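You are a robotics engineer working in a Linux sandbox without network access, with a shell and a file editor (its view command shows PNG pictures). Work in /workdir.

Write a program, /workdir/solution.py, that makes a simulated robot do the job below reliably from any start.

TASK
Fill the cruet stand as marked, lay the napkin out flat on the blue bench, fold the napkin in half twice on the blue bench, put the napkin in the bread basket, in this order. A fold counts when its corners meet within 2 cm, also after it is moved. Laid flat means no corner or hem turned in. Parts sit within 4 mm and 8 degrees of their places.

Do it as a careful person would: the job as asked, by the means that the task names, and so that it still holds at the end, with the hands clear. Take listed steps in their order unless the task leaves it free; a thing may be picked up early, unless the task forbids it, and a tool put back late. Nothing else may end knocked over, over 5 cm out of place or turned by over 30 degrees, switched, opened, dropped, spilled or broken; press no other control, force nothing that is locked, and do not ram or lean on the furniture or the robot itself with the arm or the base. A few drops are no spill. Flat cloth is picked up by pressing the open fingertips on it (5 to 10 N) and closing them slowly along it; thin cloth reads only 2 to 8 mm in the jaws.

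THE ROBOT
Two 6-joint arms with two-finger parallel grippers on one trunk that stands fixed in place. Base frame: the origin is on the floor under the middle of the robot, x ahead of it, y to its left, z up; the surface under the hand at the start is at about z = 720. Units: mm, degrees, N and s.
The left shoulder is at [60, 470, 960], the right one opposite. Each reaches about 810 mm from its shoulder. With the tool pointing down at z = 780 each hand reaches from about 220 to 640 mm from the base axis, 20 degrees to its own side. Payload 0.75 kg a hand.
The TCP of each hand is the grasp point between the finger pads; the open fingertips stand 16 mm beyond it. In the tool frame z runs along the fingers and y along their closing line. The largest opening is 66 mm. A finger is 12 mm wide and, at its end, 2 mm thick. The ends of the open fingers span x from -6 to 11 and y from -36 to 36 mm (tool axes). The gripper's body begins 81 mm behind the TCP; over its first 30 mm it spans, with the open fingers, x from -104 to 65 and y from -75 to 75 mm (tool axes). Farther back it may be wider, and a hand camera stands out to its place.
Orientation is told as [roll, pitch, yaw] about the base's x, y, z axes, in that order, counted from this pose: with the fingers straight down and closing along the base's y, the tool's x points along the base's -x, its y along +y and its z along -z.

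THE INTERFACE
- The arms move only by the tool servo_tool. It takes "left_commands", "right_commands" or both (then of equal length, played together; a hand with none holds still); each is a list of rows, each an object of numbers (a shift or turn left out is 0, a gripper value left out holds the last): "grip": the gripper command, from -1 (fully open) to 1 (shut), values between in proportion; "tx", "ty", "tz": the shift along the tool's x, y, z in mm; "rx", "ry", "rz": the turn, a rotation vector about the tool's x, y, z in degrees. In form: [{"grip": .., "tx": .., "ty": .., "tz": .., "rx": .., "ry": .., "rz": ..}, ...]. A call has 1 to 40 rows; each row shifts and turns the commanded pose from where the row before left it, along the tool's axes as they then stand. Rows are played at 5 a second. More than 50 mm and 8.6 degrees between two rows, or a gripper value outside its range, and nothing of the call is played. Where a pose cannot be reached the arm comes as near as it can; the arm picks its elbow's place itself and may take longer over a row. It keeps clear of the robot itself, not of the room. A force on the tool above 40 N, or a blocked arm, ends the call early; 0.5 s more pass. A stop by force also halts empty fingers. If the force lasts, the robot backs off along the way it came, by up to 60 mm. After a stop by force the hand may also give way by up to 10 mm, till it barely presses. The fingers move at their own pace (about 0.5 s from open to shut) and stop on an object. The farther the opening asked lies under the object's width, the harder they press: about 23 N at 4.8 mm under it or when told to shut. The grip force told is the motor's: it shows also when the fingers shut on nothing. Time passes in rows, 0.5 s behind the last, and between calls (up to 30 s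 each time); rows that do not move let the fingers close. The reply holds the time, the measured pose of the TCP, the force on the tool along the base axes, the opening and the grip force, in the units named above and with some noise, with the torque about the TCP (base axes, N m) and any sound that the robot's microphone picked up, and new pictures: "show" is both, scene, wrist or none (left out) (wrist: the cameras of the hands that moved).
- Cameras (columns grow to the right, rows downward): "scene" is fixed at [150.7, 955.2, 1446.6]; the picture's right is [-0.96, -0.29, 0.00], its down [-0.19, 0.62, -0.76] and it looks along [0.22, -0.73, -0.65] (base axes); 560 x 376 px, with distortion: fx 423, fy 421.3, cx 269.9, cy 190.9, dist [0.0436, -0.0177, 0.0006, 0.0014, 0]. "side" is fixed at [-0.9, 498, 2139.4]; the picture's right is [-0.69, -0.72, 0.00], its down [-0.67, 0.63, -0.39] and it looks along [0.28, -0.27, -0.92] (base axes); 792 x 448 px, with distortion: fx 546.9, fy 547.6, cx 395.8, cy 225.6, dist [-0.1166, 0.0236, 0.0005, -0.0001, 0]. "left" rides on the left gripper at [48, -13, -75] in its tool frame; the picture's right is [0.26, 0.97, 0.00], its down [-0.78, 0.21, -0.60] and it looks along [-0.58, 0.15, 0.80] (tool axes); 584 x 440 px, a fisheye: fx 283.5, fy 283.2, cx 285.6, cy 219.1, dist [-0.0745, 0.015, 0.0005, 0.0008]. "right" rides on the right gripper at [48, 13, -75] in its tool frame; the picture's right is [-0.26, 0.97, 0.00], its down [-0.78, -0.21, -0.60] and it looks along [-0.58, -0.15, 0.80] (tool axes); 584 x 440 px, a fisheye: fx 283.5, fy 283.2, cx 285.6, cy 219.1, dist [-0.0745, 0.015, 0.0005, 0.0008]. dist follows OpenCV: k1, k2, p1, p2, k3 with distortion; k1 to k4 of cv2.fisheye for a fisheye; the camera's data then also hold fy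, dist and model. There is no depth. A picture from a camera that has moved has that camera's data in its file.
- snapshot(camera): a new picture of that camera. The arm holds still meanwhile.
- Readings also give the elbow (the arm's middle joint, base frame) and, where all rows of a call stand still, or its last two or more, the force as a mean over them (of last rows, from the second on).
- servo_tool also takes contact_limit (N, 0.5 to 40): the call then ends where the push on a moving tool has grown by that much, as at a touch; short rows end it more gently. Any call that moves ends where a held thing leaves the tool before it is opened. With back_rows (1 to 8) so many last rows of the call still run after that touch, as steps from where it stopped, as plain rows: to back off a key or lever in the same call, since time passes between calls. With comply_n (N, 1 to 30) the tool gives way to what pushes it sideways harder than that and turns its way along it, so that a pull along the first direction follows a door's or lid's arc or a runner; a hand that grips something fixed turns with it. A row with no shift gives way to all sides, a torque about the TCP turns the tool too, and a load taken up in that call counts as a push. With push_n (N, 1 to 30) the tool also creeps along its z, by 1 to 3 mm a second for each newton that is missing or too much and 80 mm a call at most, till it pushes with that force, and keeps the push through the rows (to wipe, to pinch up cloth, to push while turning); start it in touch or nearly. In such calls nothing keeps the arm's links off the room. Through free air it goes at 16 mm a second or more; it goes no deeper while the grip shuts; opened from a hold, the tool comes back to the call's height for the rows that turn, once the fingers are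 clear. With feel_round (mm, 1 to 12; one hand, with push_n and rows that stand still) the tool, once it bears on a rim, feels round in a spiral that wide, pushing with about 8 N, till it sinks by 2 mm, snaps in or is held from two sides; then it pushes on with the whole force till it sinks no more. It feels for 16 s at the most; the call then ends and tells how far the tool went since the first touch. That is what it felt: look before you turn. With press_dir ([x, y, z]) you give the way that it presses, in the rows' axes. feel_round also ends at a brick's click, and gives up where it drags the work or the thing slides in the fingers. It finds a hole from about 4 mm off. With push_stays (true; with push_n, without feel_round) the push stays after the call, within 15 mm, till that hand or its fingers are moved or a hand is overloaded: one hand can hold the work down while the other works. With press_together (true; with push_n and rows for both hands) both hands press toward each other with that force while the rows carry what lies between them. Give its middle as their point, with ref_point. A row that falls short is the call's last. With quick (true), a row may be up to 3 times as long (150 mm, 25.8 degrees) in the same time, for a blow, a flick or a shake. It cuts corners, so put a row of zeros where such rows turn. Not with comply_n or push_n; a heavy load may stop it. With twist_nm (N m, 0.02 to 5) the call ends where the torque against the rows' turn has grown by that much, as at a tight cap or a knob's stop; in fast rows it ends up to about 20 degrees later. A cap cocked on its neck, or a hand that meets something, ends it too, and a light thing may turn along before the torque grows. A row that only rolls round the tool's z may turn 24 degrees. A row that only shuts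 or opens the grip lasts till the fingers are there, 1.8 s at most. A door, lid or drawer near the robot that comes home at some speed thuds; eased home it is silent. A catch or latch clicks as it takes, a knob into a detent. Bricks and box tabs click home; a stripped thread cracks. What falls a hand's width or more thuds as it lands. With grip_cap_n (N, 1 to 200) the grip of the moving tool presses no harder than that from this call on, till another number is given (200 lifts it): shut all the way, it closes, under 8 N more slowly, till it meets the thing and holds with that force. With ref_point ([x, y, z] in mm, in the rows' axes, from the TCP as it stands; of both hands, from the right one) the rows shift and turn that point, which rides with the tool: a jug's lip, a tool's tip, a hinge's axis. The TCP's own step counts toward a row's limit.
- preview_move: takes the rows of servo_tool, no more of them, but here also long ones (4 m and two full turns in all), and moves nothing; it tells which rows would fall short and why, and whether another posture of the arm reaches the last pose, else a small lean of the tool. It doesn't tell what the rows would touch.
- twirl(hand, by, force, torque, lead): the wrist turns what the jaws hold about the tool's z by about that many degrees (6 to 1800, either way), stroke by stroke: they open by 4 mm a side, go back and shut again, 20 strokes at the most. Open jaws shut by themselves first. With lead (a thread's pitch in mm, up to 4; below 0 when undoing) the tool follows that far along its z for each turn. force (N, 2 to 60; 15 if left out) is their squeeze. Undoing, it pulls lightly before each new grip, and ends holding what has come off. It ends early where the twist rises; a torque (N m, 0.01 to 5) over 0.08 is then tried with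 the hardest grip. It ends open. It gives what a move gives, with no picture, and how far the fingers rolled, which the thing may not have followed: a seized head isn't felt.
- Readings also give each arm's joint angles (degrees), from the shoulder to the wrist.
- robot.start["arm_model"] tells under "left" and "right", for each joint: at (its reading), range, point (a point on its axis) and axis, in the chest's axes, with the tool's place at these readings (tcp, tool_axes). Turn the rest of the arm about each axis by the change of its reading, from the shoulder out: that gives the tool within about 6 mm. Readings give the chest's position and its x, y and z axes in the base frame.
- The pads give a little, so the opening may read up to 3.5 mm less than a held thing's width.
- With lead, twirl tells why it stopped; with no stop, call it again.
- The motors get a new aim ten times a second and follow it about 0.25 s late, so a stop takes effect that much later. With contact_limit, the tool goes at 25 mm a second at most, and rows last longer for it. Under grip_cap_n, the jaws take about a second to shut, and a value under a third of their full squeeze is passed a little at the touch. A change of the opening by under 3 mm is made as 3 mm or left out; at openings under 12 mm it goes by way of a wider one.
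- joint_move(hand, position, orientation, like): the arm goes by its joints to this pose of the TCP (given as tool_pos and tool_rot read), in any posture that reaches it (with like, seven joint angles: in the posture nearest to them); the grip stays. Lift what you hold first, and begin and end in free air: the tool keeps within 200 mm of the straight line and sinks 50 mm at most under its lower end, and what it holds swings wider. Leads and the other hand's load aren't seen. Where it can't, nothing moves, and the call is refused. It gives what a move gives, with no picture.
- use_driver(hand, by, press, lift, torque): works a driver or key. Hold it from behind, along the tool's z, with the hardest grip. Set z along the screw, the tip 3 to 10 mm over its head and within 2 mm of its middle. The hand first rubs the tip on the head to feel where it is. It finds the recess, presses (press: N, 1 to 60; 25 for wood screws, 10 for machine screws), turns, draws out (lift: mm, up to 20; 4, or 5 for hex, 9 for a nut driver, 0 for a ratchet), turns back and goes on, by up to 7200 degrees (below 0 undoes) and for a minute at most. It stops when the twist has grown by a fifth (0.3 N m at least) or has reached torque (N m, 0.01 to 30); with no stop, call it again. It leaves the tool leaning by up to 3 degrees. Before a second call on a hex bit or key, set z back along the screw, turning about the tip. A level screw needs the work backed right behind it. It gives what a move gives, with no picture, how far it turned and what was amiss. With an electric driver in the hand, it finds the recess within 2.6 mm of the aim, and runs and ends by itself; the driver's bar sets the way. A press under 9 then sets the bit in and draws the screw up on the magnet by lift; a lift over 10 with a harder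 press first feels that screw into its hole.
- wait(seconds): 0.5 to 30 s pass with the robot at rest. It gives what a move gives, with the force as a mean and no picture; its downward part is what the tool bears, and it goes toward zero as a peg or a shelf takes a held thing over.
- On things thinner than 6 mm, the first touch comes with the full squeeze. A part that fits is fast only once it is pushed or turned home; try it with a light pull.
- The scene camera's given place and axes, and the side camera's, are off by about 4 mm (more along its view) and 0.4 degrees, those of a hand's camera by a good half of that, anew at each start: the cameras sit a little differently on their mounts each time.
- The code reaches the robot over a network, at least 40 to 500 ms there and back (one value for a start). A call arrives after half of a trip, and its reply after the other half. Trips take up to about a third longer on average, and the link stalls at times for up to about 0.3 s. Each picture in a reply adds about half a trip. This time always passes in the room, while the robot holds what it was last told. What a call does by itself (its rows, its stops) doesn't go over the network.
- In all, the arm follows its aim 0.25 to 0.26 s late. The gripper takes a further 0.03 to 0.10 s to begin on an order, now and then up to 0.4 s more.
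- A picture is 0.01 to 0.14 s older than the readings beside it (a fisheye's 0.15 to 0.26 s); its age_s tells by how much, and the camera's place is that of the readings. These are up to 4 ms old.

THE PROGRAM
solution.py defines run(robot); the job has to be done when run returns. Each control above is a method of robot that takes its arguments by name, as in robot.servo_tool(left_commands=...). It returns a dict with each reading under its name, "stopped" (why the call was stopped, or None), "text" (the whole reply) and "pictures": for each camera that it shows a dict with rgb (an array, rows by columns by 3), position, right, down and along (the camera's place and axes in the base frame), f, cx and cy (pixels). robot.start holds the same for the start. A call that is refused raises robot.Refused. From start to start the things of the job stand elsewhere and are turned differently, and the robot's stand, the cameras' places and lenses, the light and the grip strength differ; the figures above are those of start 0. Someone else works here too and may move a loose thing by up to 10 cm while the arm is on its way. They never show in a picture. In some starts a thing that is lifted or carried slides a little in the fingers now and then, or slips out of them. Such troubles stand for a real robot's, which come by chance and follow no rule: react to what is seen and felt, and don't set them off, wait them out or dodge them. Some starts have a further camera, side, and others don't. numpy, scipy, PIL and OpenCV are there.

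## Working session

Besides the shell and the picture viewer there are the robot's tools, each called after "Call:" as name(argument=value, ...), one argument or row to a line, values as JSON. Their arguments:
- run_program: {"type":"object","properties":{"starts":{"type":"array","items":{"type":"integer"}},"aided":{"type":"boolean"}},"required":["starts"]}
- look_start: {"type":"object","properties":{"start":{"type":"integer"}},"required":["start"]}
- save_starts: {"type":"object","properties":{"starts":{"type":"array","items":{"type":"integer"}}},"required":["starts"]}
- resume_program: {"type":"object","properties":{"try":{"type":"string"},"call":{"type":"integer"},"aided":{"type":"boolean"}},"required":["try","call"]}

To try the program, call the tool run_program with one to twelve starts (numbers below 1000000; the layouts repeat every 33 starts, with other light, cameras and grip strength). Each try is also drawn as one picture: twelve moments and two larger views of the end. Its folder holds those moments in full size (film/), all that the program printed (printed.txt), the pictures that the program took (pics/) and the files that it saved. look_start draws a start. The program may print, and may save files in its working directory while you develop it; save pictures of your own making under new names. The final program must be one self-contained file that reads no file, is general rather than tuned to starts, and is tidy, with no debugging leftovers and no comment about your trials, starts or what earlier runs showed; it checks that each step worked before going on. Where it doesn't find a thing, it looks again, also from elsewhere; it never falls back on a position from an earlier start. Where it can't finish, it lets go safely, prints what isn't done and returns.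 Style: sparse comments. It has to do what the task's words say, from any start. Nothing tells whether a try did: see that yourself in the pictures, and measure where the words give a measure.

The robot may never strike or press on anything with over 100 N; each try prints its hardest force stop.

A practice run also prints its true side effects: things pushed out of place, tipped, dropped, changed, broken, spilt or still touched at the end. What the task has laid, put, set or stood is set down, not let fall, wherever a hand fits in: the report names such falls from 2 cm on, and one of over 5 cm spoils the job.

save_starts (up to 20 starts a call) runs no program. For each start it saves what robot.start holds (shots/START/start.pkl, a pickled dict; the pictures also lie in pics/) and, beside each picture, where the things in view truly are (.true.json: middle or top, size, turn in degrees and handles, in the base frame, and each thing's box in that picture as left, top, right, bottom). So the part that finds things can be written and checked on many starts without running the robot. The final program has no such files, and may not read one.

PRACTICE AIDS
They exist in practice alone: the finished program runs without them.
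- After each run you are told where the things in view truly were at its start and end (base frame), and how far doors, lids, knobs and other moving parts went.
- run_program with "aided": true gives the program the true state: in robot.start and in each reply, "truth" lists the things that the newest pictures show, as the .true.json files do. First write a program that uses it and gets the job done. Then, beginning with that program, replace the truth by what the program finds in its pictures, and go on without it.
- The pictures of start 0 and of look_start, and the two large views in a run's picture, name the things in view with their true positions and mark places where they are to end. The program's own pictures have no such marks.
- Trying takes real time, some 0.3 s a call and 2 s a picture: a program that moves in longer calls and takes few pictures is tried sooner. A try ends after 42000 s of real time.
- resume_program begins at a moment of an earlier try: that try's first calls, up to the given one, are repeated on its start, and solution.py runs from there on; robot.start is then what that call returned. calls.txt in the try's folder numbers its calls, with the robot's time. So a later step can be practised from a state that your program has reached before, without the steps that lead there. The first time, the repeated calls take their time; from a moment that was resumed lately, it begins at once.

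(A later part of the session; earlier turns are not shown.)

```bash
cd /workdir/dev; cat parts/75_scoop.py; sed -n 296,315p parts/70_cloth.py
```

```text
# ---------------------------------------------------------------- taking several layers by their faces

SLOPE, FLIP = 38.0, 165.0
ARCH, GATHER = 62.0, 17.0
FINGER = 4.0  # how far the fingertips' middle lies from the tool's axis
OVER_RIM = [(35, 85, 45), (-25, 92, 45), (-70, 82, 45), (-110, 62, 45), (-160, 40, 48)]  # before the rim, up, slope


def sloped(arm, tip, way, slope, flip=0, width=0):
    """The pose that slopes down along a heading, rolled about its axis, with its lower fingertip at a point."""
    yaw = way + 90 * arm.side
    axes = tool_axes([arm.side * (slope - 90), 0, yaw]) @ about_z(-arm.side * flip)
    return tipped(tip + width / 2 * axes[:, 1] * np.sign(axes[2, 1]), axes, yaw + arm.side * flip)


def cloth_at(view, points):
    """Which points show cloth, in a patch that holds some bench too."""
    rgb = sample(smooth(view, 0.8), view.project(points))
    warm = hues(rgb)[1]
    bench = np.percentile(warm, 10)
    white = np.percentile(np.r_[warm[warm > bench + 0.09], 0.1], 15)
    cloth = rgb[..., 0] - rgb[..., 2] > (bench + white) / 2 * (rgb[..., 0] + rgb[..., 2]) + 6
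    return ndimage.binary_opening(cloth, np.ones((3, 3)))


class Scoop:
    """An edge that a hand takes from outside; places count from a corner along it, inward and up."""

    def __init__(self, arm, corner, along, middle, gape=40, deep=24):
        self.arm, self.corner, self.along, self.gape, self.deep = arm, corner, unit(along), gape, deep
        across = toward(heading(along) + 90)
        self.inward = across * np.sign(across @ (middle - corner))
        self.axes = np.array([[*self.along, 0], [*self.inward, 0], UP])
        self.grasp = 40.0

    def point(self, *place):
        return at_height(self.corner, BENCH_Z) + np.stack(np.broadcast_arrays(*place), -1) @ self.axes

    def place(self, point):
        return (point - self.point(0, 0, 0)) @ self.axes.T

    def pose(self, inside, height, width=0, flip=0, slope=SLOPE, ahead=0):
        return sloped(self.arm, self.point(self.grasp + ahead, inside, height), heading(self.inward), slope, flip, width)

    def fingertip(self):
        pose = self.arm.pose()
        closing = tool_axes(pose[3:])[:, 1]
        return self.place(tip_of(pose) - self.arm.width / 2 * closing * np.sign(closing[2]))

    def find_corner(self, view, size=36):
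        """The place of the cloth's corner."""
        steps = np.arange(size, -20, -0.5)
        score = (cloth_at(view, self.point(steps[:, None], steps, 3)) - 0.5).cumsum(0).cumsum(1)
        print("corner", steps[list(np.unravel_index(score.argmax(), score.shape))])
        return np.minimum(steps[list(np.unravel_index(score.argmax(), score.shape))], 20)

    def follow_corner(self, view):
        self.corner = self.point(*self.find_corner(view), 0)[:2]

    def edge(self, view):
        """The cloth's lower edge, taken to rise upright from where it lies on the bench."""
        points = self.point(np.arange(-20, 100.0)[:, None], np.arange(-15, 24, 0.5), 1)
        cloth = cloth_at(view, points)
        if cloth.any(1).sum() < 50:
            raise Mishap("the napkin's hem was not found")
        seen, eye = self.place(points[np.arange(len(points)), cloth.argmax(1)][cloth.any(1)]), self.place(view.position)
        seen = seen[np.argmin(seen[:10, 1] + 0.5 * seen[:10, 0]):]
        return eye + (seen - eye) * (np.percentile(seen[:, 1], 20) - eye[1]) / (seen - eye)[:, 1:2]


def mouth(edge):
    """Where a finger finds the most room under an edge, and that room."""
    places = edge[0, 0] + np.arange(75)
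    heights = np.interp(places, edge[:, 0], edge[:, 2])
    feet = [np.argmin(heights[:25] + 0.1 * places[:25]), 40 + np.argmin(heights[40:] + 0.1 * places[40:])]
    heights -= np.polyval(np.polyfit(places[feet], heights[feet], 1), places)
    room = ndimage.minimum_filter1d(heights, 11)
    best = 14 + np.argmax((room + 0.5 * ndimage.uniform_filter1d(heights, 11))[14:60])
    return places[best] + 1, room[best]


class Folder:
    def __init__(self, hands):
        self.hands, self.rig, self.survey, self.room = hands, hands.rig, hands.survey, hands.room

    def together(self, scoops, route, speed, width=None, **options):
        grips = None if width is None else {scoop.arm: grip_for(width) for scoop in scoops}
        if self.rig.move({scoop.arm: route(scoop) for scoop in scoops}, speed, grips, **options):
            raise Mishap("the napkin could not be carried")

    def jaws(self, scoops, pose, first, last):
        """Opens or shuts the jaws while the lower finger stays."""
        widths = np.r_[np.linspace(first, last, int(abs(last - first) / 7) + 2)[1:], last]
        self.rig.play({scoop.arm: [pose(scoop, width) for width in widths] for scoop in scoops},
                      {scoop.arm: [grip_for(width) for width in widths] for scoop in scoops})

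    def slide_in(self, scoop, clear=2.0):
        """Feels for the bench beside the cloth and leads the lower finger in just clear of it; returns its height."""
        self.together([scoop], lambda s: [s.pose(-18, 5, s.gape)], 100, scoop.gape)
        self.rig.settle([scoop.arm], 1.5, 3)
        self.together([scoop], lambda s: [s.pose(-18, -4, s.gape)], 20, pressing=True)
        floor, trim = scoop.fingertip()[2], 1.0
        for inside in (-16, -12, -8, -4, *range(0, scoop.deep + 1, 6)):
            height = floor + clear + max(inside - 6, 0) / 10
            self.rig.move({scoop.arm: [scoop.pose(inside, height + trim, scoop.gape)]}, 40, pressing=True)
            _, reached, up = scoop.fingertip()
            trim += 0.5 * (height - up) + 0.5 * (inside - reached > 2)
            print((scoop.fingertip() - [scoop.grasp, inside, floor]).round(1).tolist(), end=" ")
        self.debug("under", [scoop])
        return floor

    def clamp(self, scoop, height):
        self.together([scoop], lambda s: [s.pose(s.deep, height, s.gape)], 50)
        self.jaws([scoop], lambda s, width: s.pose(s.deep, height, width), scoop.gape, 0)
        print("clamp", scoop.arm.width, scoop.fingertip())
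        self.debug("clamped", [scoop])
        return scoop.arm.width

    def take_hems(self, scoop):
        """Clamps the strip's open corner while the other hand arches the hems; tells whether it has both layers."""
        rig, hands, arm, other = self.rig, self.hands, scoop.arm, self.rig.other(scoop.arm)
        over = lambda *place: sloped(other, scoop.point(ARCH / 2 + 17, *place), heading(-scoop.inward), 52, -90)
        rig.travel({arm: [scoop.pose(-26, 14, scoop.gape)], other: [over(45, 50)]}, 120, {other: grip_for(ARCH)})
        scoop.follow_corner(rig.look(arm))
        rig.travel({arm: [scoop.pose(-30, 6, scoop.gape)], other: [over(28, 14)]}, 90)
        rig.settle([other], 1.5, 3)
        hands.touch_down({other: over(28, 6)}, 10)
        for gather in (GATHER, GATHER + 6, GATHER + 12):
            hands.work_jaws({other: other.goal}, {other: 1.6 * scoop.along}, ARCH - gather)
            self.debug("arched", [scoop])
            edge = scoop.edge(rig.look(arm))
            place, room = mouth(edge)
            print("mouth", edge[0], place, room)
            if room > 2.5:
                break
        scoop.corner, scoop.grasp = scoop.point(0, edge[0, 1], 0)[:2], place + FINGER
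        floor = self.slide_in(scoop, 0.5)
        hands.work_jaws({other: other.goal}, {other: 1.2 * scoop.along}, ARCH)
        scoop.grasp = 28
        self.together([scoop], lambda s: [s.pose(s.deep, floor + 3, s.gape, ahead=-3)], 30)
        self.debug("slid", [scoop])
        hands.unload([other])
        rig.travel({other: [over(46, 18), over(95, 75)]}, 100)
        self.clamp(scoop, floor + 3)
        end = scoop.find_corner(rig.look(arm), 45)[0]
        scoop.corner, scoop.grasp = scoop.corner + end * scoop.along, scoop.grasp - end
        self.together([scoop], lambda s: [s.pose(s.deep, 45, ahead=12)], 70)
        return self.has_all(scoop)

    def take_crease(self, scoop):
        """Clamps the crease as near to its end as it can be caught."""
        for scoop.grasp in (24, 40, 60):
            self.together([scoop], lambda s: [s.pose(-16, 80, 0, -45, 46), s.pose(-26, 14, s.gape)], 150, scoop.gape)
            scoop.follow_corner(self.rig.look(scoop.arm))
            if self.clamp(scoop, self.slide_in(scoop) + 3) > 0.6:
                break

    def give_back(self, scoops):
        """Lays lifted edges down where they were."""
        self.together(scoops, lambda s: [s.pose(s.deep, 22, ahead=4), s.pose(s.deep, 9, ahead=-4)], 60)
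        self.jaws(scoops, lambda s, width: s.pose(s.deep, 9, width, ahead=-4), 0, 28)
        self.together(scoops, lambda s: [s.pose(-18, 9, 28, ahead=-4), s.pose(-28, 50, 28)], 60)

    def let_go(self, scoop, height):
        """Lays a corner down that has been turned over, and draws the finger out from under it."""
        over = lambda inside, height, width: scoop.pose(inside, height, width, FLIP, SLOPE + 5)
        self.together([scoop], lambda s: [over(s.deep, height, 0)], 60)
        self.rig.settle([scoop.arm], 1.5, 3)
        self.debug("laid", [scoop])
        self.jaws([scoop], lambda s, width: over(s.deep, height, width), 0, 30)
        self.together([scoop], lambda s: [over(-18, height, 30), over(-28, 70, 30)], 60)

    def withdraw(self, scoops, flip=0):
        self.together(scoops, lambda s: [s.pose(-40, 200, 16, flip * share, ahead=150 - 80 * share - s.grasp)
                                         for share in np.linspace(1, 0, 5)], 200)

    def has_all(self, scoop):
        """Whether no cloth is left lying under a lifted corner."""
        view, points = self.rig.look(scoop.arm), scoop.point(np.arange(0, 21, 2)[:, None], np.arange(4, 25, 2), 2)
        under = np.mean(hues(sample(smooth(view, 1), view.project(points)))[1] > 0)
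        print("under", under)
        self.debug("lifted", [scoop])
        return under < 0.04 and scoop.arm.width > 0.6

    def tauten(self, held, drawn):
        """Lifts the clamped end and draws it taut."""
        for drawn.deep in range(drawn.deep, -20, -7):
            self.together([held, drawn], lambda s: [s.pose(s.deep, 68, ahead=25)], 70, pressing=drawn.deep < 10)
            lag = sum(scoop.fingertip()[1] - scoop.deep for scoop in (held, drawn))
            print("lag", drawn.deep, lag)
            if drawn.deep < 10 and lag > 4:
                break
        drawn.deep += lag

    def take_end(self, creased, open_):
        """Lifts the strip's end by both corners; tells whether all its layers came along."""
        rig, arm = self.rig, open_.arm
        above = sloped(creased.arm, open_.point(48, 100, 180), heading(-open_.inward), 52, -90)
        rig.travel({arm: [open_.pose(*place, 0, -45, 46) for place in ((-70, 200), (-24, 65))],
                    creased.arm: [above, raised(above, -60)]}, 220, {arm: grip_for(open_.gape)})
        if not self.take_hems(open_):
            self.give_back([open_])
            return False
        self.together([open_], lambda s: [s.pose(s.deep, 10, ahead=-2)], 70)
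        self.take_crease(creased)
        self.tauten(open_, creased)
        if self.has_all(open_) and creased.arm.width > 0.6:
            return True
        self.give_back([creased, open_])
        return False

    def arc(self, start, end, share):
        """A pose on the way of a corner that is turned over onto another; halfway the hand lies level."""
        ahead, high = (1 - np.cos(np.pi * share)) / 2, np.sin(np.pi * share)
        first, last = start.point(start.grasp, start.deep, 16), end.point(end.grasp + 14, end.deep, 32)
        tip = first + ahead * (last - first) + (153 - start.grasp) * high * UP
        for slope in np.arange(SLOPE + 5 * share - 40 * high ** 2, 50, 2):
            pose = sloped(start.arm, tip, heading(start.inward), slope, FLIP * share)
            if self.room.clearance(start.arm, pose, 0) > 15:
                break
        return pose

    def fold_over(self, napkin):
        """Turns the near end of the strip over onto its far end; returns the open corner that it covered, if any."""
        rig = self.rig
        far_left, near_left, near_right, far_right = napkin.upright
        sides = (rig.left, near_left, far_left, 40, 12), (rig.right, near_right, far_right, 28, 24)
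        ends = {Scoop(arm, near, far - near, napkin.middle, *bite): Scoop(arm, far, near - far, napkin.middle)
                for arm, near, far, *bite in sides}
        creased, open_ = ends
        if not self.take_end(creased, open_):
            self.withdraw(ends)
            return None
        for start, end in ends.items():
            end.grasp, end.deep = start.grasp, start.deep
        self.together(ends, lambda s: [self.arc(s, ends[s], share / 12) for share in range(3, 13)], 110)
        rig.settle(rig.arms, 2, 2)
        self.debug("over", ends.values())
        for end in ends.values():
            end.follow_corner(rig.look(end.arm))
        span = lambda scoops: np.subtract(*(s.point(s.grasp, s.deep, 0)[:2] for s in scoops)) @ open_.inward
        ends[creased].deep += span(ends.values()) - span(ends)
        print("left", ends[creased].deep)
        self.together(ends.values(), lambda s: [s.pose(s.deep, 26, 0, FLIP, SLOPE + 5)], 60)
        self.let_go(ends[creased], 22)
        self.let_go(ends[open_], 12)
        self.withdraw(list(ends.values()), FLIP)
        return ends[open_]

    def turn_stack(self, napkin):
        """Slides the stack under the open fingertips till its crease, which lies near, faces the basket."""
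        hands, arm, basket = self.hands, self.rig.right, self.room.basket
        _, left, right, _ = napkin.upright
        inward = heading(left - right) - 90
        holds = [hold for _, hold in hands.holds(arm, napkin.middle, inward - 45, 66, tilts=2)]
        hold = min(holds, key=lambda hold: abs(hold.yaw - 45) - abs(hold.pitch))
        spin, shift = wrap(basket[2] + 90 - inward), basket[:2] + 355 * toward(basket[2] + 90) - hold.point
        route = np.array([hold.pose(hold.point + share * shift, 2, share * spin, (1 - share) * hold.pitch)
                          for share in np.linspace(0, 1, 7)])
        hands.approach({arm: raised(route[0], 18)}, 66)
        self.rig.settle([arm], 2, 2)
        pressed = hands.touch_down({arm: route[0]}, 6)[arm] - route[0]
        self.rig.move({arm: route[1:] + pressed}, 40, pressing=True)
        hands.lift_off([arm])

    def stow(self, napkin):
        """Draws the stack by its crease over the rim into the basket; tells whether it got hold of it."""
        arm, basket = self.rig.right, self.room.basket
        _, _, near, far = napkin.upright
        crease = Scoop(arm, near, far - near, napkin.middle)
        rim = Scoop(arm, basket[:2] + BASKET_HALF * toward(basket[2] + 90), toward(basket[2]), napkin.middle)
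        crease.grasp, rim.grasp = norm(far - near) / 2, 0
        self.together([crease], lambda s: [s.pose(-16, height, s.gape) for height in (200, 20)], 160, crease.gape)
        self.slide_in(crease)
        if self.clamp(crease, 16) < 1.7:
            self.give_back([crease])
            return False
        route = [crease.pose(crease.deep, 45)] + [rim.pose(*step[:2], slope=step[2]) for step in OVER_RIM]
        self.together([rim], lambda s: route + [s.pose(-186, 24, slope=58)], 70)
        self.debug("laid")  # dev
        self.jaws([rim], lambda s, width: s.pose(-186, 22, width, slope=62), 0, 18)
        self.together([rim], lambda s: [s.pose(*at, 18, slope=72) for at in ((-200, 28), (-210, 45), (-210, 100))], 50)
        return True

    def see_stowed(self):
        arm, basket = self.rig.right, self.room.basket
        pose = viewpoint(arm, at_height(basket, BASKET_FLOOR), basket[2], 5, 330)
        napkin = Napkin([self.survey.see(arm, pose + [aside, 0, 0, 0, 0, 0]) for aside in (-40, 40)],
                        self.room, BASKET_FLOOR + 6)
        if napkin.area < 0.08 * SIDE ** 2 or not self.room.in_basket(napkin.outline):
            raise Mishap("the napkin is not in the basket")
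        self.hands.debug("stowed", napkin)
        return napkin
        self.carry(holds, route[4:], 130)
        self.land(holds, route[-1])

    def open_out(self, napkin, last, flip=False, twist=0, daring=0):
        """Lays the napkin out anew, by corners far from the last points.

        With flip its other face comes up; with a twist it is laid on its edge, so that a fold falls open.
        """
        def worth(corner):
            trailing = min([norm(corner.tip - point) for point in last], default=0) > 200
            usual = np.clip(corner.trueness, 0, 0.8) + 0.3 * (corner.opening < 105) + 0.3 * trailing
            return (1 - corner.opening / 100 if twist else usual) + daring * self.chance.random()

        worths = {corner: worth(corner) for corner in napkin.corners}
        corners = sorted(worths, key=worths.get, reverse=True)
        pairs = [(a, b) for a, b in itertools.permutations(corners[:6], 2) if 150 < norm(a.tip - b.tip) < 350]
        pairs.sort(key=lambda pair: -sum(map(worths.get, pair)) - norm(pair[0].tip - pair[1].tip) / 600
                   + abs(wrap(heading(pair[0].tip - pair[1].tip) - 90)) / 600)
        for pair in pairs if not twist and (last or napkin.area > 0.4 * SIDE ** 2) else ():
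            plan = self.plan_spread(pair, napkin.middle, flip)
```

```bash
cd /workdir/dev; cat parts/60_napkin.py; cat devkit.py; cat x_a3.py | head -60; cat final.py; cat build.sh
```

```text
# ---------------------------------------------------------------- seeing the napkin

SIDE = 330.0
BLUNT = 29.0  # a tip that is wider than this is turned in
CHECK = 29.3  # the period of the checks; the napkin's midlines are borders between stripes


def hues(rgb):
    """Redness against green, and warmth against blue."""
    r, g, b = np.moveaxis(rgb, -1, 0) + 4
    return (r - g) / (r + g), (r - b) / (r + b), (g - b) / (g + b)


def spread_out(values, known, sigma):
    """Fills a raster from its known cells."""
    known = known.astype(np.float32)
    blur = lambda image: cv2.GaussianBlur(image, (0, 0), sigma)
    return (blur(values * known) + 1e-3 * np.median(values[known > 0])) / (blur(known) + 1e-3)


def cloth_in(view, grid, room, z):
    """For each cell: whether this picture shows cloth there, and whether it shows the cell at all."""
    points = at_height(grid.points, z)
    pixels = view.project(points)
    rgb = sample(smooth(view, 0.5), pixels)
    hidden = room.hidden(view, 4)
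    paint_hull(hidden, view, on_stand(room.stand, box_surface((-85, 85), (-70, 70), (-26, 0), 200)))
    shown = (sample(hidden, pixels, 1) == 0) & (room.before_ledge(points) > 6) & (points[..., 0] > room.front + 3)
    red, warm, yellow = hues(rgb)
    checks = shown & (red > 0.24) & (yellow < 0.4 * red) & (rgb[..., 0] > 45)
    checks = cv2.morphologyEx(checks.astype(np.uint8), cv2.MORPH_OPEN, disc(2 / grid.step))
    if checks.sum() * grid.step ** 2 < 200:
        return np.zeros(grid.shape, bool), shown, red
    distance = ndimage.distance_transform_edt(checks == 0) * grid.step
    near = shown & (distance < 18) & (warm > -0.08)
    whites = near & (red < np.percentile(red[near], 25))
    white, tint = np.median(warm[whites]), np.median(yellow[whites])
    bench = spread_out(warm, shown & (distance > 30) & (warm < white - 0.03), 12 / grid.step)
    cloth = shown & (distance < 45) & (warm > (white + bench) / 2) & (yellow < tint + 0.06 + 0.3 * np.maximum(red, 0))
    return cloth, shown, red


class Corner:
    """A tip of the outline; trueness tells how well it and its checks match a flat corner of the napkin."""

    def __init__(self, napkin, index):
        outline = napkin.outline
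        self.tip = outline[index]
        near = napkin.inner[norm(napkin.inner - self.tip) < 55]
        self.inward = heading(near.mean(0) - self.tip)
        self.opening = len(near) * 9 / (np.pi * 55 ** 2) * 360
        fits = [self.match(napkin, self.inward + turned) for turned in range(-16, 17, 4)]
        self.trueness, point, inward = max(fits, key=lambda fit: fit[0])
        if self.trueness > 0.55:
            self.tip, self.inward = point, inward

    def match(self, napkin, inward):
        axes = np.array([toward(inward - 45), toward(inward + 45)])
        steps = np.arange(-27, 80, 2.0)
        points = self.tip + np.stack(np.meshgrid(steps, steps, indexing="ij"), -1) @ axes
        cloth, red = (napkin.grid.read(image, points) for image in (napkin.mask.astype(np.float32), napkin.red))
        u, v = np.meshgrid(*[np.arange(-15, 64, 2.0)] * 2, indexing="ij")
        inside = ((u > 0) & (v > 0)).astype(np.float32)
        total = lambda image, weight: cv2.matchTemplate(image, weight.astype(np.float32), cv2.TM_CCORR)
        wrong = (inside.sum() - total(cloth, inside) + total(cloth, 1 - inside)) / inside.sum()
        spread = np.sqrt(np.maximum(total(red ** 2, inside) - total(red, inside) ** 2 / inside.sum(), 1e-3))
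        checks = sum(np.abs(total(red, unit((inside * np.sin(2 * np.pi * (w - SIDE / 2) / CHECK)).ravel()).reshape(u.shape)))
                     for w in (u, v)) / spread / np.sqrt(2)
        score = checks - 2 * wrong
        cell = np.array(np.unravel_index(np.argmax(score), score.shape))
        return score.max(), self.tip + (2 * cell - 12) @ axes, inward


class Napkin:
    """The napkin's outline on the bench, from pictures taken at different places."""

    def __init__(self, views, room, z=BENCH_Z + 3):
        self.grid = grid = Grid((150, -560), (780, 480), 1.0)
        self.views = views  # dev
        masks, shown, reds = map(np.array, zip(*(cloth_in(view, grid, room, z) for view in views)))
        self.sights = list(zip(reds, shown))
        mask = (masks.any(0) & (masks | ~shown).all(0)).astype(np.uint8)
        mask = cv2.morphologyEx(cv2.morphologyEx(mask, cv2.MORPH_CLOSE, disc(2)), cv2.MORPH_OPEN, disc(2))
        contours = cv2.findContours(mask, cv2.RETR_EXTERNAL, cv2.CHAIN_APPROX_NONE)[0]
        self.area = max(map(cv2.contourArea, contours), default=0)
        if self.area:
            contour = max(contours, key=cv2.contourArea)
            self.mask = cv2.drawContours(np.zeros_like(mask), [contour], 0, 1, -1)
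            self.outline = grid.point(contour[:, 0, ::-1])
            self.inner = grid.points[::3, ::3][self.mask[::3, ::3] > 0]
            self.middle = self.inner.mean(0)
            nearness = shown / np.array([norm(at_height(grid.points, z) - view.position) ** 6 for view in views])
            self.red = ((reds * nearness).sum(0) / (nearness.sum(0) + 1e-30)).astype(np.float32)

    def corners(self):
        kernel = disc(28).astype(np.float32)
        filled = self.grid.read(cv2.filter2D(self.mask.astype(np.float32), -1, kernel / kernel.sum()), self.outline)
        tips = (filled < 0.42) & (filled <= ndimage.minimum_filter1d(filled, 61, mode="wrap"))
        return [Corner(self, index) for index in np.flatnonzero(tips & ~np.roll(tips, 1))]

    def frame(self):
        """The corners of the four straight lines that bound the outline best, counterclockwise."""
        box = cv2.boxPoints(cv2.minAreaRect(self.outline.astype(np.float32))).astype(float)
        box = box[np.argsort([heading(point - self.middle) for point in box])]
        for _ in range(3):
            lines = []
            for a, b in zip(box, np.roll(box, -1, 0)):
                along, across = (self.outline - a) @ unit(b - a), (self.outline - a) @ toward(heading(b - a) + 90)
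                near = (np.abs(along - norm(b - a) / 2) < norm(b - a) / 2 - 15) & (np.abs(across) < 30)
                if near.sum() < 20:
                    return box
                *way, x, y = cv2.fitLine(self.outline[near].astype(np.float32), cv2.DIST_L2, 0, 0.01, 0.01).ravel()
                lines.append([way[1], -way[0], way[0] * y - way[1] * x])
            meets = np.cross(np.roll(lines, 1, 0), lines)
            box = meets[:, :2] / meets[:, 2:]
        return box

    @property
    def upright(self):
        """The frame's corners: far left, near left, near right, far right."""
        return np.roll(self.frame, -np.argmax(self.frame @ [1, 1]), 0)

    @property
    def sides(self):
        return norm(np.roll(self.frame, -1, 0) - self.frame)

    def stripe_way(self, about):
        """The direction of the stripes that run near a given one."""
        core = cv2.erode(self.mask, disc(10))[::3, ::3] > 0
        angles = heading(about) + np.arange(-7, 7.1, 0.2)
        strength = np.zeros(len(angles))
        for red, shown in self.sights:
            used = core & shown[::3, ::3]
            points, values = self.grid.points[::3, ::3][used], red[::3, ::3][used]
            bands = (points @ toward(heading(about) + 90) // (2 * CHECK)).astype(int)
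            waves = np.exp(2j * np.pi / CHECK * points @ toward(angles + 90))
            for band in np.unique(bands):
                strength += np.abs((values[bands == band] - values.mean()) @ waves[bands == band])
        return toward(angles[np.argmax(strength)])

    def shear(self):
        """By how many degrees the weave is out of square; positive where the frame's first corner is acute."""
        a, b, c, d = self.frame
        return np.degrees(np.arcsin(self.stripe_way(b - a + c - d) @ self.stripe_way(d - a + c - b)))

    def tips(self):
        """For each corner of the frame: the outline's farthest point, the way into the cloth, and how blunt it is."""
        tips = []
        for corner, before, after in zip(self.frame, np.roll(self.frame, 1, 0), np.roll(self.frame, -1, 0)):
            inward = unit(unit(before - corner) + unit(after - corner))
            depth = self.outline @ inward
            front = self.outline[depth < depth.min() + 5]
            across = front @ toward(heading(inward) + 90)
            middle = (front[np.argmin(across)] + front[np.argmax(across)]) / 2
            tips.append((middle + (depth.min() - middle @ inward) * inward, inward, np.ptp(across)))
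        return tips

    @property
    def tip_gaps(self):
        return norm(self.outline[:, None] - self.frame).min(0)

    @property
    def dents(self):
        """How far the outline strays inside and outside its frame."""
        depths = [cv2.pointPolygonTest(self.frame.astype(np.float32), tuple(map(float, point)), True) for point in self.outline[::3]]
        return max(depths), -min(depths)

    def tucks(self, least, most):
        """The tips of a nearly open napkin that are so blunt."""
        return [tip for tip in self.tips if least <= tip[2] < most] if self.area > 0.65 * SIDE ** 2 else []

    def is_open(self):
        """Whether all four tips show, though there may be rucks."""
        return (self.area > 0.88 * SIDE ** 2 and self.sides.min() > SIDE - 45 and not self.tucks(BLUNT, 999)
                and max(self.dents) < 20)

    def is_flat(self):
        return (self.is_open() and self.area > 0.975 * SIDE ** 2 and self.sides.min() > SIDE - 15
                and self.tip_gaps.max() < 15 and max(self.dents) < 14 and abs(self.shear) < 2)

    def end_widths(self):
        """How wide a strip that runs away from the robot is near its two ends."""
        _, _, near, far = self.upright
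        along, across = (self.inner - near) @ unit(far - near), (self.outline - near) @ toward(heading(far - near) + 90)
        places = (self.outline - near) @ unit(far - near)
        return np.array([np.ptp(across[np.abs(places - end) < 40]) for end in (along.min(), along.max())])

    def is_strip(self):
        """Whether it lies folded once, lengthwise away from the robot, with no layer standing out."""
        left, _, right, _ = norm(np.roll(self.upright, -1, 0) - self.upright)
        return (self.area > 0.45 * SIDE ** 2 and min(left, right) > SIDE - 18 and self.end_widths().max() < 175
                and self.tip_gaps.max() < 18 and max(self.dents) < 14)

    def is_square(self):
        return (self.area > 0.215 * SIDE ** 2 and self.sides.max() < 186 and self.tip_gaps.max() < 20
                and max(self.dents) < 16)

    def weave(self):
        """Of a flat napkin: whether the stripe just beyond its middle, and that just left of it, is red (1) or white."""
        far_left, near_left, near_right, far_right = self.upright
        shares = np.linspace(0.05, 0.95, 120)
        right, left = (near + shares[:, None, None] * (far - near)
                       for near, far in ((near_right, far_right), (near_left, far_left)))
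        red = self.grid.read(self.red, right + shares[:, None] * (left - right))
        return np.sign(np.array([red.mean(1), red.mean(0)]) @ np.sin(2 * np.pi * (shares - 0.5) * SIDE / CHECK))

    def layers(self, corner, axes, signs, size=36):
        """A stack's outer corner, and how far along two axes the checks put its top layer's corner inside that."""
        local = (self.grid.points[self.mask > 0] - corner) @ axes.T
        local = local[np.abs(local - 10).max(1) < 32]
        if len(local) < 400:
            raise Mishap("the napkin's corner was not found")
        outer = corner + np.percentile(local, 2, 0) @ axes
        steps = np.arange(-10, 24 + size)
        cells = np.stack(np.meshgrid(steps, steps, indexing="ij"), -1)
        stripe = np.tanh(3 * np.sin(2 * np.pi * (SIDE / 2 - np.arange(size) - 0.5) / CHECK))
        checks = np.outer(1.6 + signs[0] * stripe, 1.6 + signs[1] * stripe).astype(np.float32)
        fits = []
        for first, second in itertools.product(range(-12, 13, 4), repeat=2):
            skew = np.array([toward(first), toward(90 + second)])
            score = cv2.matchTemplate(self.grid.read(self.red, outer + cells @ skew @ axes), checks, cv2.TM_CCOEFF_NORMED)
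            score -= 0.004 * np.indices(score.shape).sum(0)
            cell = np.unravel_index(np.argmax(score), score.shape)
            fits.append((score[cell], cells[cell] @ skew))
        print("layers", outer.round(1), max(fits, key=lambda fit: fit[0]))
        return outer, np.maximum(max(fits, key=lambda fit: fit[0])[1], 0)

    def stripes(self, point, way):
        """The stripes that cross a line through a point, as a wave's amplitude and phase there."""
        along, across = np.arange(-58, 58.1, 2.0), np.arange(-12, 18, 2.0)
        inward = toward(heading(way) + 90)
        inward *= np.sign(inward @ (self.middle - point))
        profile = self.grid.read(self.red, point + along[:, None, None] * way + across[:, None] * inward).mean(1)
        return np.sum((profile - profile.mean()) * np.hanning(len(along)) * np.exp(2j * np.pi * along / CHECK))

    def midline(self, inset, most):
        """Points on the line that halves the napkin, inside its left and its right edge, told by the checks."""
        first = np.argmax(self.frame[:, 1] + np.roll(self.frame[:, 1], -1))
        a, b, c, d = np.roll(self.frame, -first, 0)
        ends, ways = np.array([a + b, c + d]) / 2, unit(np.array([b - a, c - d]))
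        points = ends + inset * unit(ends[::-1] - ends)
        waves = np.array([self.stripes(point, way) for point, way in zip(points, ways)])
        shifts = np.angle(waves * -1j * np.sign(waves.sum().imag)) / (2 * np.pi) * CHECK
        print("midline", shifts, np.abs(waves))
        return points + np.clip(shifts, -most, most)[:, None] * ways
import pickle, numpy as np, cv2, copy
import sol
from sol import *
np.set_printoptions(suppress=True,linewidth=200,precision=1)
def T(r): return {t['name']+('_top' if 'top' in t else ''):t for t in r.get('truth',[])}
def save(name,obj): pickle.dump(obj,open(name,'wb'))
def png(name,im): cv2.imwrite(name,np.ascontiguousarray(im[...,::-1]) if im.ndim==3 else im)
def inside(P,stand,Tr):
    t=Tr['cruet stand']; P=np.array(P,float)
    return (P-[*t['centre'][:2],0])@about_z(stand[2]-t['yaw']).T+[*stand[:2],0]
LOG=[]
def WHY(g): return ' / '.join(l for l in g.reply['text'].split('\n') if not l.startswith(('left_','right_','time_s','chest')))[:260]
def watch(g,limit=8):
    play=g.play
    def p(paths,grips=None,pressing=False,**k):
        st=play(paths,grips,pressing,**k)
        for a,path in paths.items():
            e=a.pose()-path[-1]; LOG.append((a.name,len(path),st,pressing or bool(k),e))
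            if st: print('STOP',a.name,g.reply['time_s'],st[:90],a.force,e[:3])
            if not st and not k and not pressing and (norm(e[:3])>limit or norm(e[3:])>5): print('OFF',a.name,g.reply['time_s'],path[-1],e,round(a.posture(path[-1])[1]),WHY(g))
< truncated lines 272-298 >
...T(s.g.robot.snapshot(camera='side' if 'side' in s.g.fixed else 'scene')).get('napkin') or tru(s.g).get('napkin')
        if not t: print(tag,'not in view'); return None
        oc=inside(t['own_corners'],s.S.calibration.stand,s.T0); s.t=t
        if tag: print(tag,oc.round().astype(int).tolist(),t['lies_open'],t['top_z'],{k:v for k,v in t.items() if k not in('box','centre','corners','lies_open','name','own_corners','top_z')} or '')
        return oc
def setup(robot,path):
    g,S,d=back(robot,path); T0=d['T0']; C=S.calibration
    room=Room(C); b=inside(T0['bread basket']['centre'],C.stand,T0); room.basket=np.r_[b[:2],C.stand[2]-T0['cruet stand']['yaw']]; room.ledge=b[0]+85+262
    return g,S,T0,room,Nap(g,S,T0)
def orth(v,grid,z=722):
    px=v.project(at_height(grid.points,z)); return sample(v.rgb,px), sample(blind(v),px,1)==0
def topview(views,oc=None,low=(190,-130),high=(700,330),step=1.0,z=722):
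    """x up, y left; the mean of the views"""
    grid=Grid(low,high,step); acc=0; w=1e-6
    for v in views:
        im,ok=orth(v,grid,z); acc=acc+im*ok[...,None].astype(float); w=w+ok
    im=(acc/w[...,None]).astype(np.uint8)
    f=lambda p:tuple(int(round(k)) for k in (np.array(grid.shape)-1-grid.cell(np.array(p,float)))[::-1])
    im=np.ascontiguousarray(im[::-1,::-1])
    for x in range(200,701,100): cv2.putText(im,str(x),(0,f([x,0])[1]+4),0,.4,(255,255,0),1)
    for y in range(-300,401,100): cv2.putText(im,str(y),(f([0,y])[0]-10,10),0,.4,(255,255,0),1)
    for x in range(200,701,50):
        for y in range(-300,401,50): cv2.circle(im,f([x,y]),1,(255,255,0),-1)
    if oc is not None:
        for k,p in enumerate(oc): cv2.circle(im,f(p),3,(0,255,0),1); cv2.putText(im,str(k),f(p),0,.5,(0,255,0),1)
    return im
def draw(N,oc=None,low=(190,-150),high=(700,350),marks=(),view=None,plain=False):
    im=topview(N.views if view is None else [N.views[view]],oc,low,high)
    f=lambda p:np.round(np.array([high[1]-1-p[1],high[0]-1-p[0]])).astype(np.int32)
    if plain: return im
    if N.area: cv2.polylines(im,[np.array([f(p) for p in N.outline])],True,(0,0,0),1)
    if N.area:
        for c in N.corners:
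            cv2.line(im,tuple(map(int,f(c.tip))),tuple(map(int,f(c.tip+38*toward(c.inward)))),(255,0,255),2)
            cv2.putText(im,'%d/%d'%(100*c.trueness,c.opening),tuple(map(int,f(c.tip-22*toward(c.inward))+[-22,4])),0,.45,(255,255,255),1)
    for p in marks: cv2.drawMarker(im,tuple(map(int,f(p))),(255,0,255),cv2.MARKER_CROSS,12,2)
    return im
def offline(run):
    import glob
    d=pickle.load(open(glob.glob('/workdir/runs/%s*/state.pkl'%run)[0],'rb')); C=d['cal']; T0=d['T0']
    room=Room(C); b=inside(T0['bread basket']['centre'],C.stand,T0); room.basket=np.r_[b[:2],C.stand[2]-T0['cruet stand']['yaw']]; room.ledge=b[0]+85+262
    return room,pickle.load(open(glob.glob('/workdir/runs/%s*/log.pkl'%run)[0],'rb'))
def dry(run):
    import glob
    d=pickle.load(open(glob.glob('/workdir/runs/%s*/state.pkl'%run)[0],'rb')); g=Rig.__new__(Rig); g.__dict__.update(d['rig'])
    S=Survey(g); S.calibration=C=d['cal']; T0=d['T0']
    room=Room(C); b=inside(T0['bread basket']['centre'],C.stand,T0); room.basket=np.r_[b[:2],C.stand[2]-T0['cruet stand']['yaw']]; room.ledge=b[0]+85+262
    return g,S,room
class Shots:
    """numbered pictures + a log of views with the true corners"""
    def __init__(s,g,H,room,nap): s.g,s.H,s.room,s.nap,s.k,s.log=g,H,room,nap,0,[]; H.debug=s.debug; s.pics=()
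    def put(s,im): png('top%02d.png'%s.k,im); s.k+=1
    def debug(s,tag):
        s.nap(tag)
        if tag in s.pics: s.put(s.g.look('scene').rgb)
    def __call__(s,target=None,tag='free'):
        V=s.H.look(np.array([400,s.H.middle] if target is None else target,float)); oc=s.nap(tag); N=Napkin(V,s.room)
        m=s.H.middle; s.put(draw(N,oc,(180,m-230),(660,m+230),view=int(m<0 or 1))); s.log.append(dict(views=V,oc=oc)); save('log.pkl',s.log); return N,oc
def gaps(oc): return {(i,j):(oc[i]-oc[j]).round().astype(int).tolist() for i in range(4) for j in range(i) if norm(oc[i]-oc[j])<80}
def shear(oc):
    a=(oc[0]-oc[1]+oc[3]-oc[2])[:2]; b=(oc[2]-oc[1]+oc[3]-oc[0])[:2]; return round(90-np.degrees(np.arccos(unit(a)@unit(b))),1),round(norm(a)/2),round(norm(b)/2)

class Pics:
    def __init__(s,limit=60): s.k=0; s.limit=limit
    def put(s,im):
        if s.k<s.limit: png('top%02d.png'%s.k,im)
        s.k+=1
    def held(s,view,c,foot,axis):
        im=view.rgb.copy(); fr=Rotation.align_vectors([axis],[UP])[0].as_matrix()
        for z in (0,c.wall/2):
            for p in view.project((c.radius*circle(36)+z*UP)@fr.T+foot): cv2.circle(im,tuple(np.clip(p,-999,999).round().astype(int).tolist()),1,(255,0,255),-1)
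        s.put(im[:380,60:524])
def seated(g):
    Tr={**T(g.robot.snapshot(camera='left')),**tru(g)}; t=Tr.get('cruet stand'); out=[]
    if not t: return 'stand not in view'
    for c in CRUETS:
        if c.name not in Tr: out.append('?'); continue
        e=Tr[c.name]; d=np.array(e['centre'])-on_stand(np.r_[t['centre'][:2],t['yaw']],c.well)
        out.append('%s %.0f z%.0f t%d'%(c.name[:3],norm(d[:2]),e['foot_top_z'][0],e['tilt']))
    return ' | '.join(out)
import contextlib,io
@contextlib.contextmanager
def quiet(name='out.txt'):
    with open(name,'a',buffering=1) as f, contextlib.redirect_stdout(f): yield

class HeldLog:
    def __init__(s,g,S,F): s.g,s.S,s.F,s.log=g,S,F,[]
    def __call__(s,tag,view):
        Tr=T(s.g.robot.snapshot(camera='left')); c=s.F.held
        if 'cruet stand' in Tr: s.T0=Tr
        e=Tr.get(c.name); v=copy.copy(view); v.__dict__.pop('tones',None); v.arm=copy.copy(view.arm)
        p=inside(e['centre'],s.ref[0],s.ref[1]) if e else None
        if e: print('  TRUE',tag,c.name,view.tool[1].T@(p-view.tool[0]),e['tilt'],e['foot_top_z'])
        s.log.append((tag,c.name,v,s.F.foot,e,p))

import glob,os
class Dev:
    """builds the job's objects, fresh or from the checkpoint that matches robot.start"""
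    def __init__(s,robot,old=None):
        s.J=J=Job(robot); s.g=g=J.rig; watch(g); s.S=J.survey; s.room=s.S.room; s.M,s.F,s.H,s.K=J.mover,J.filler,J.hands,J.folder; s.K.debug=s.scooping; s.limit=99
        s.k=0; s.log=[]; s.label='start'; s.ref=None; s.F.debug=lambda *a:None; s.H.debug=s.debug; s.pics=(); s.aided='truth' in robot.start
        t=robot.start['time_s']
        if old:
            d=pickle.load(open('/workdir/runs/%s/state.pkl'%old,'rb')); s.restore(dict(arms=d['rig']['arms'],cal=d['cal'],room=d['room'],ref=(d['room'].stand,d['T0']),shifts=(np.zeros(2),np.zeros(2)),label='filled'))
        elif t>1:
            for f in sorted(glob.glob('/workdir/runs/*/ck_%.1f_*.pkl'%t)):
                d=pickle.load(open(f,'rb'))
                if np.abs(d['arms'][0].joints-g.left.joints).max()+np.abs(d['arms'][1].joints-g.right.joints).max()<0.5: s.restore(d); break
            else: raise SystemExit('no checkpoint')
    def restore(s,d):
        C=s.S.calibration; C.places=d['cal'].places; C.sightings=d['cal'].sightings
        for a,b in zip(s.g.arms,d['arms']): a.__dict__.update(b.__dict__)
        for sg,_ in C.sightings: sg.view.arm=getattr(s.g,sg.view.arm.name)
        by={c.name:c for c in CRUETS}; r=d['room']
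        s.room.ledge,s.room.basket,s.room.loose,s.room.seated=r.ledge,r.basket,{by[c.name]:f for c,f in r.loose.items()},[by[c.name] for c in r.seated]
        s.M.stand_shift,s.M.basket_shift=d['shifts']; s.ref=d['ref']; s.label=d['label']; s.g.wait(0.5)
    def ck(s,label):
        s.g.wait(0.5); s.label=label
        for sg,_ in s.S.calibration.sightings: sg.view.rgb=sg.view.rgb[:1,:1]; sg.view.__dict__.pop('tones',None)
        save('ck_%.1f_%s.pkl'%(s.g.reply['time_s'],label),dict(arms=s.g.arms,cal=s.S.calibration,room=s.room,ref=s.ref,shifts=(s.M.stand_shift,s.M.basket_shift),label=label))
    def mark(s):
        if s.aided: s.ref=(s.room.stand.copy(),tru(s.g))
    def true(s,reply=None):
        if not s.aided: return None
        t=T(reply or {}).get('napkin')
        for c in s.g.fixed+['left','right']:
            t=t or T(s.g.robot.snapshot(camera=c)).get('napkin')
        s.t=t
        return inside(t['own_corners'],*s.ref) if t else None
    def say(s,tag,reply=None):
        oc=s.true(reply)
        if oc is not None: print('%4d'%s.g.reply['time_s'],tag,(oc-[0,0,720]).round().astype(int).tolist(),s.t['lies_open'],'top',int(s.t['top_z']-720),'shear %.1f %d %d'%shear(oc) if s.t['lies_open']>.8 else 'gaps %s'%[int(norm(oc[i]-oc[j])) for i in range(4) for j in range(i) if norm(oc[i]-oc[j])<100])
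        return oc
    def put(s,im,tag=''):
        im=np.ascontiguousarray(im); cv2.putText(im,'%d %s'%(s.k,tag),(40,34),0,.8,(255,255,0),2); png('top%02d.png'%s.k,im); s.k+=1
    def debug(s,tag,N=None,marks=()):
        if N is not None:
            oc=s.say('pic%d %s'%(s.k,tag)); c=np.array([430,0]) if tag[0]=='l' else N.middle.round(); h=260 if tag[0]=='l' else 195 if tag=='fold1' else 130; s.put(cv2.resize(draw(N,oc,c-h,c+h,marks,view=-1,plain=tag[0]!='l'),(520,520)),tag)
            vs=[copy.copy(v) for v in N.views]
            for v in vs: v.__dict__.pop('tones',None); v.arm=copy.copy(v.arm)
            save('look%02d.pkl'%(s.k-1),dict(views=vs,oc=oc,room=s.room,t=getattr(s,'t',None))); s.ck('%s.%d'%(tag,s.k-1))
            print("   seen %.3f" % (N.area / SIDE ** 2), N.sides.round(), "%.1f" % N.shear if N.area > 0.85 * SIDE ** 2 else "", N.tip_gaps.round(), np.round(N.dents), [int(t[2]) for t in N.tips], N.end_widths().round() if tag=='fold1' else '')
            s.limit-=1
            if s.limit<=0 and tag=='look': raise Unfinished('dev limit')
        elif tag in s.pics:
            s.say(tag); p=tip_of(s.g.right.pose()); p[2]=(p[2]+720)/2
            for c in s.cams:
                v=s.g.look(c); r=int(200*v.focal[0]/norm(p-v.position)); m=np.clip(v.project(p),r,np.array(v.rgb.shape[1::-1])-r).astype(int)
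                s.put(cv2.resize(v.rgb[m[1]-r:m[1]+r,m[0]-r:m[0]+r],(520,520),interpolation=cv2.INTER_CUBIC),tag)
        elif tag in s.says: s.say(tag)
    says=(); zooms=False; cams=('scene',)
    def scooping(s,tag,scoops=()):
        for c in scoops if s.zooms else ():
            v=s.g.look(c.arm); w=copy.copy(v); w.arm=copy.copy(v.arm); k=copy.copy(c); k.arm=w.arm; save('scoop%02d.pkl'%s.k,(tag,w,k)); r=130 if tag=='tunnel' else 150; m=np.clip(v.project(c.point(45,0,5)),r,[584-r,440-r]).astype(int); v.rgb=(255*(v.rgb/255.)**0.6).astype(np.uint8)
            s.put(cv2.resize(np.rot90(v.rgb[m[1]-r:m[1]+r,m[0]-r:m[0]+r],2 if tag=='tunnel' else -c.arm.side),(520,520),interpolation=cv2.INTER_CUBIC),tag)
        s.debug(tag)
def previews(g):
    """tells when the robot's own preview objects to a two-hand call"""
    robot=g.robot
    class R:
        def __getattr__(s,k): return getattr(robot,k)
        def servo_tool(s,**k):
            rows={n:v for n,v in k.items() if n.endswith('_commands')}
            if len(rows)==2:
                t=robot.preview_move(**rows)['text']
                if 'short' in t: print('PREVIEW',len(rows['left_commands']),t[:420].replace('\n',' '))
            t0=g.reply['time_s']; r=robot.servo_tool(**k); x=WHY_(r)
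            if x: print('TEXT',r['time_s'],x)
            return r
    g.robot=R()
def WHY_(r): return ' / '.join(l for l in r['text'].split('\n') if not l.startswith(('left_','right_','time_s','chest','left joints allow','right joints allow','truth')))[:300]

def keepview(name,*views,**more):
    vs=[copy.copy(v) for v in views]
    for v in vs: v.__dict__.pop('tones',None); v.arm=copy.copy(v.arm)
    save(name,dict(views=vs,**more))
def whole(robot,limit=24,zooms=True,setup=None):
    import traceback
    D=Dev(robot); g,S,M,F,H,K,J=D.g,D.S,D.M,D.F,D.H,D.K,D.J; D.zooms=zooms; D.limit=limit
    if setup: setup(D)
    with quiet():
        try:
            if D.label=='start':
                V=S.begin(); D.mark(); keepview('empty.pkl',*V[-5:-4],room=D.room); D.ck('begun')
                try: F.fill(V)
                finally:
                    if D.aided: print('SEATED',seated(g))
                D.ck('filled')
            if D.label=='begun': F.fill([]); print('SEATED',seated(g)); D.ck('filled')
            if D.label=='filled':
                keepview('full.pkl',S.find_stand(),room=D.room); J.clear_bench(); D.mark(); D.ck('room')
            if D.label.startswith('fold'):
                N=H.see(D.label[:5])
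                if D.label.startswith('fold1') and K.fold_over(N): N=H.see('fold2')
                if N.is_square() and J.stow(N)[1]: print('DONE',g.reply['time_s']); return
            J.do_napkin(); print('DONE',g.reply['time_s'])
        except Exception: traceback.print_exc(file=sys.stdout)
        finally:
            if D.putback:
                try: J.finish(); print('FINISHED',g.reply['time_s'])
                except Exception: traceback.print_exc(file=sys.stdout)
Dev.putback=True
import sys
def loadv(f,ref,width=66):
    """a picture of the run's pics folder as a View; ref = any View of that arm"""
    import json
    p=json.load(open(f[:-4]+'.json')); p['rgb']=np.ascontiguousarray(cv2.imread(f)[...,::-1]); v=View(p); a=copy.copy(ref.arm)
    p0,r0=ref.told_tool; R=v.told[1]@(r0.T@ref.told[1]).T; P=v.told[0]-R@r0.T@(ref.told[0]-p0)
    ang=tool_angles(R); e=a.errors; a.errors=e*0; q=a.posture(np.r_[P,ang])[0]; a.errors=e; a.joints=q; a.width=width
    return View(p,a)
from x_a2 import *
def hooks(D,tags=('arched','slid','clamped','lifted','over','laid')):
    def debug(tag,scoops=()):
        if tag in tags:
            V=[D.g.look(a) for a in D.g.arms]; ks=[copy.copy(s) for s in scoops]
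            for k in ks: k.arm=copy.copy(k.arm)
            keepview('near%02d.pkl'%D.k,*V,tag=tag,oc=D.say('pic%d %s'%(D.k,tag)),scoops=ks); D.put(np.hstack([(255*(v.rgb/255.)**.7).astype(np.uint8) for v in V]),tag)
        else: D.say(tag)
    D.K.debug=debug
def second(robot,stow=False):
    D=Dev(robot); hooks(D); N=D.H.see('fold1'); ok=D.K.fold_over(N); N=D.H.see('fold2' if ok else 'fold1')
    if ok and stow: print(D.J.stow(N)[1])
"""parts -> /workdir/dev/final_solution.py (no prints, no hooks)"""
import re,glob,sys,ast
src=''.join(open(f).read() for f in sorted(glob.glob('/workdir/dev/parts/*.py'))); out=[]
for l in src.split('\n'):
    t=l.strip()
    if t.endswith('# keep'): out.append(l[:-len('  # keep')]); continue
    if t.endswith('# dev') or re.match(r'(print|self\.debug|self\.hands\.debug)\(',t): continue
    out.append(l)
s='\n'.join(out)
s=re.sub(r'\.see\("fold[12]"\)','.see()',s).replace('def see(self, tag="look")','def see(self)').replace('except Mishap as mishap:\n                self.','except Mishap:\n                self.')
ast.parse(s); open('/workdir/dev/final_solution.py','w').write(s)
print(len(s.split('\n')),'lines; long:',[i+1 for i,l in enumerate(s.split('\n')) if len(l)>120][:60]); print([l.strip() for l in s.split('\n') if 'debug' in l or 'print(' in l])
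#!/bin/sh
cd /workdir/dev; cat parts/*.py > sol.py; python3 -m py_compile sol.py
```

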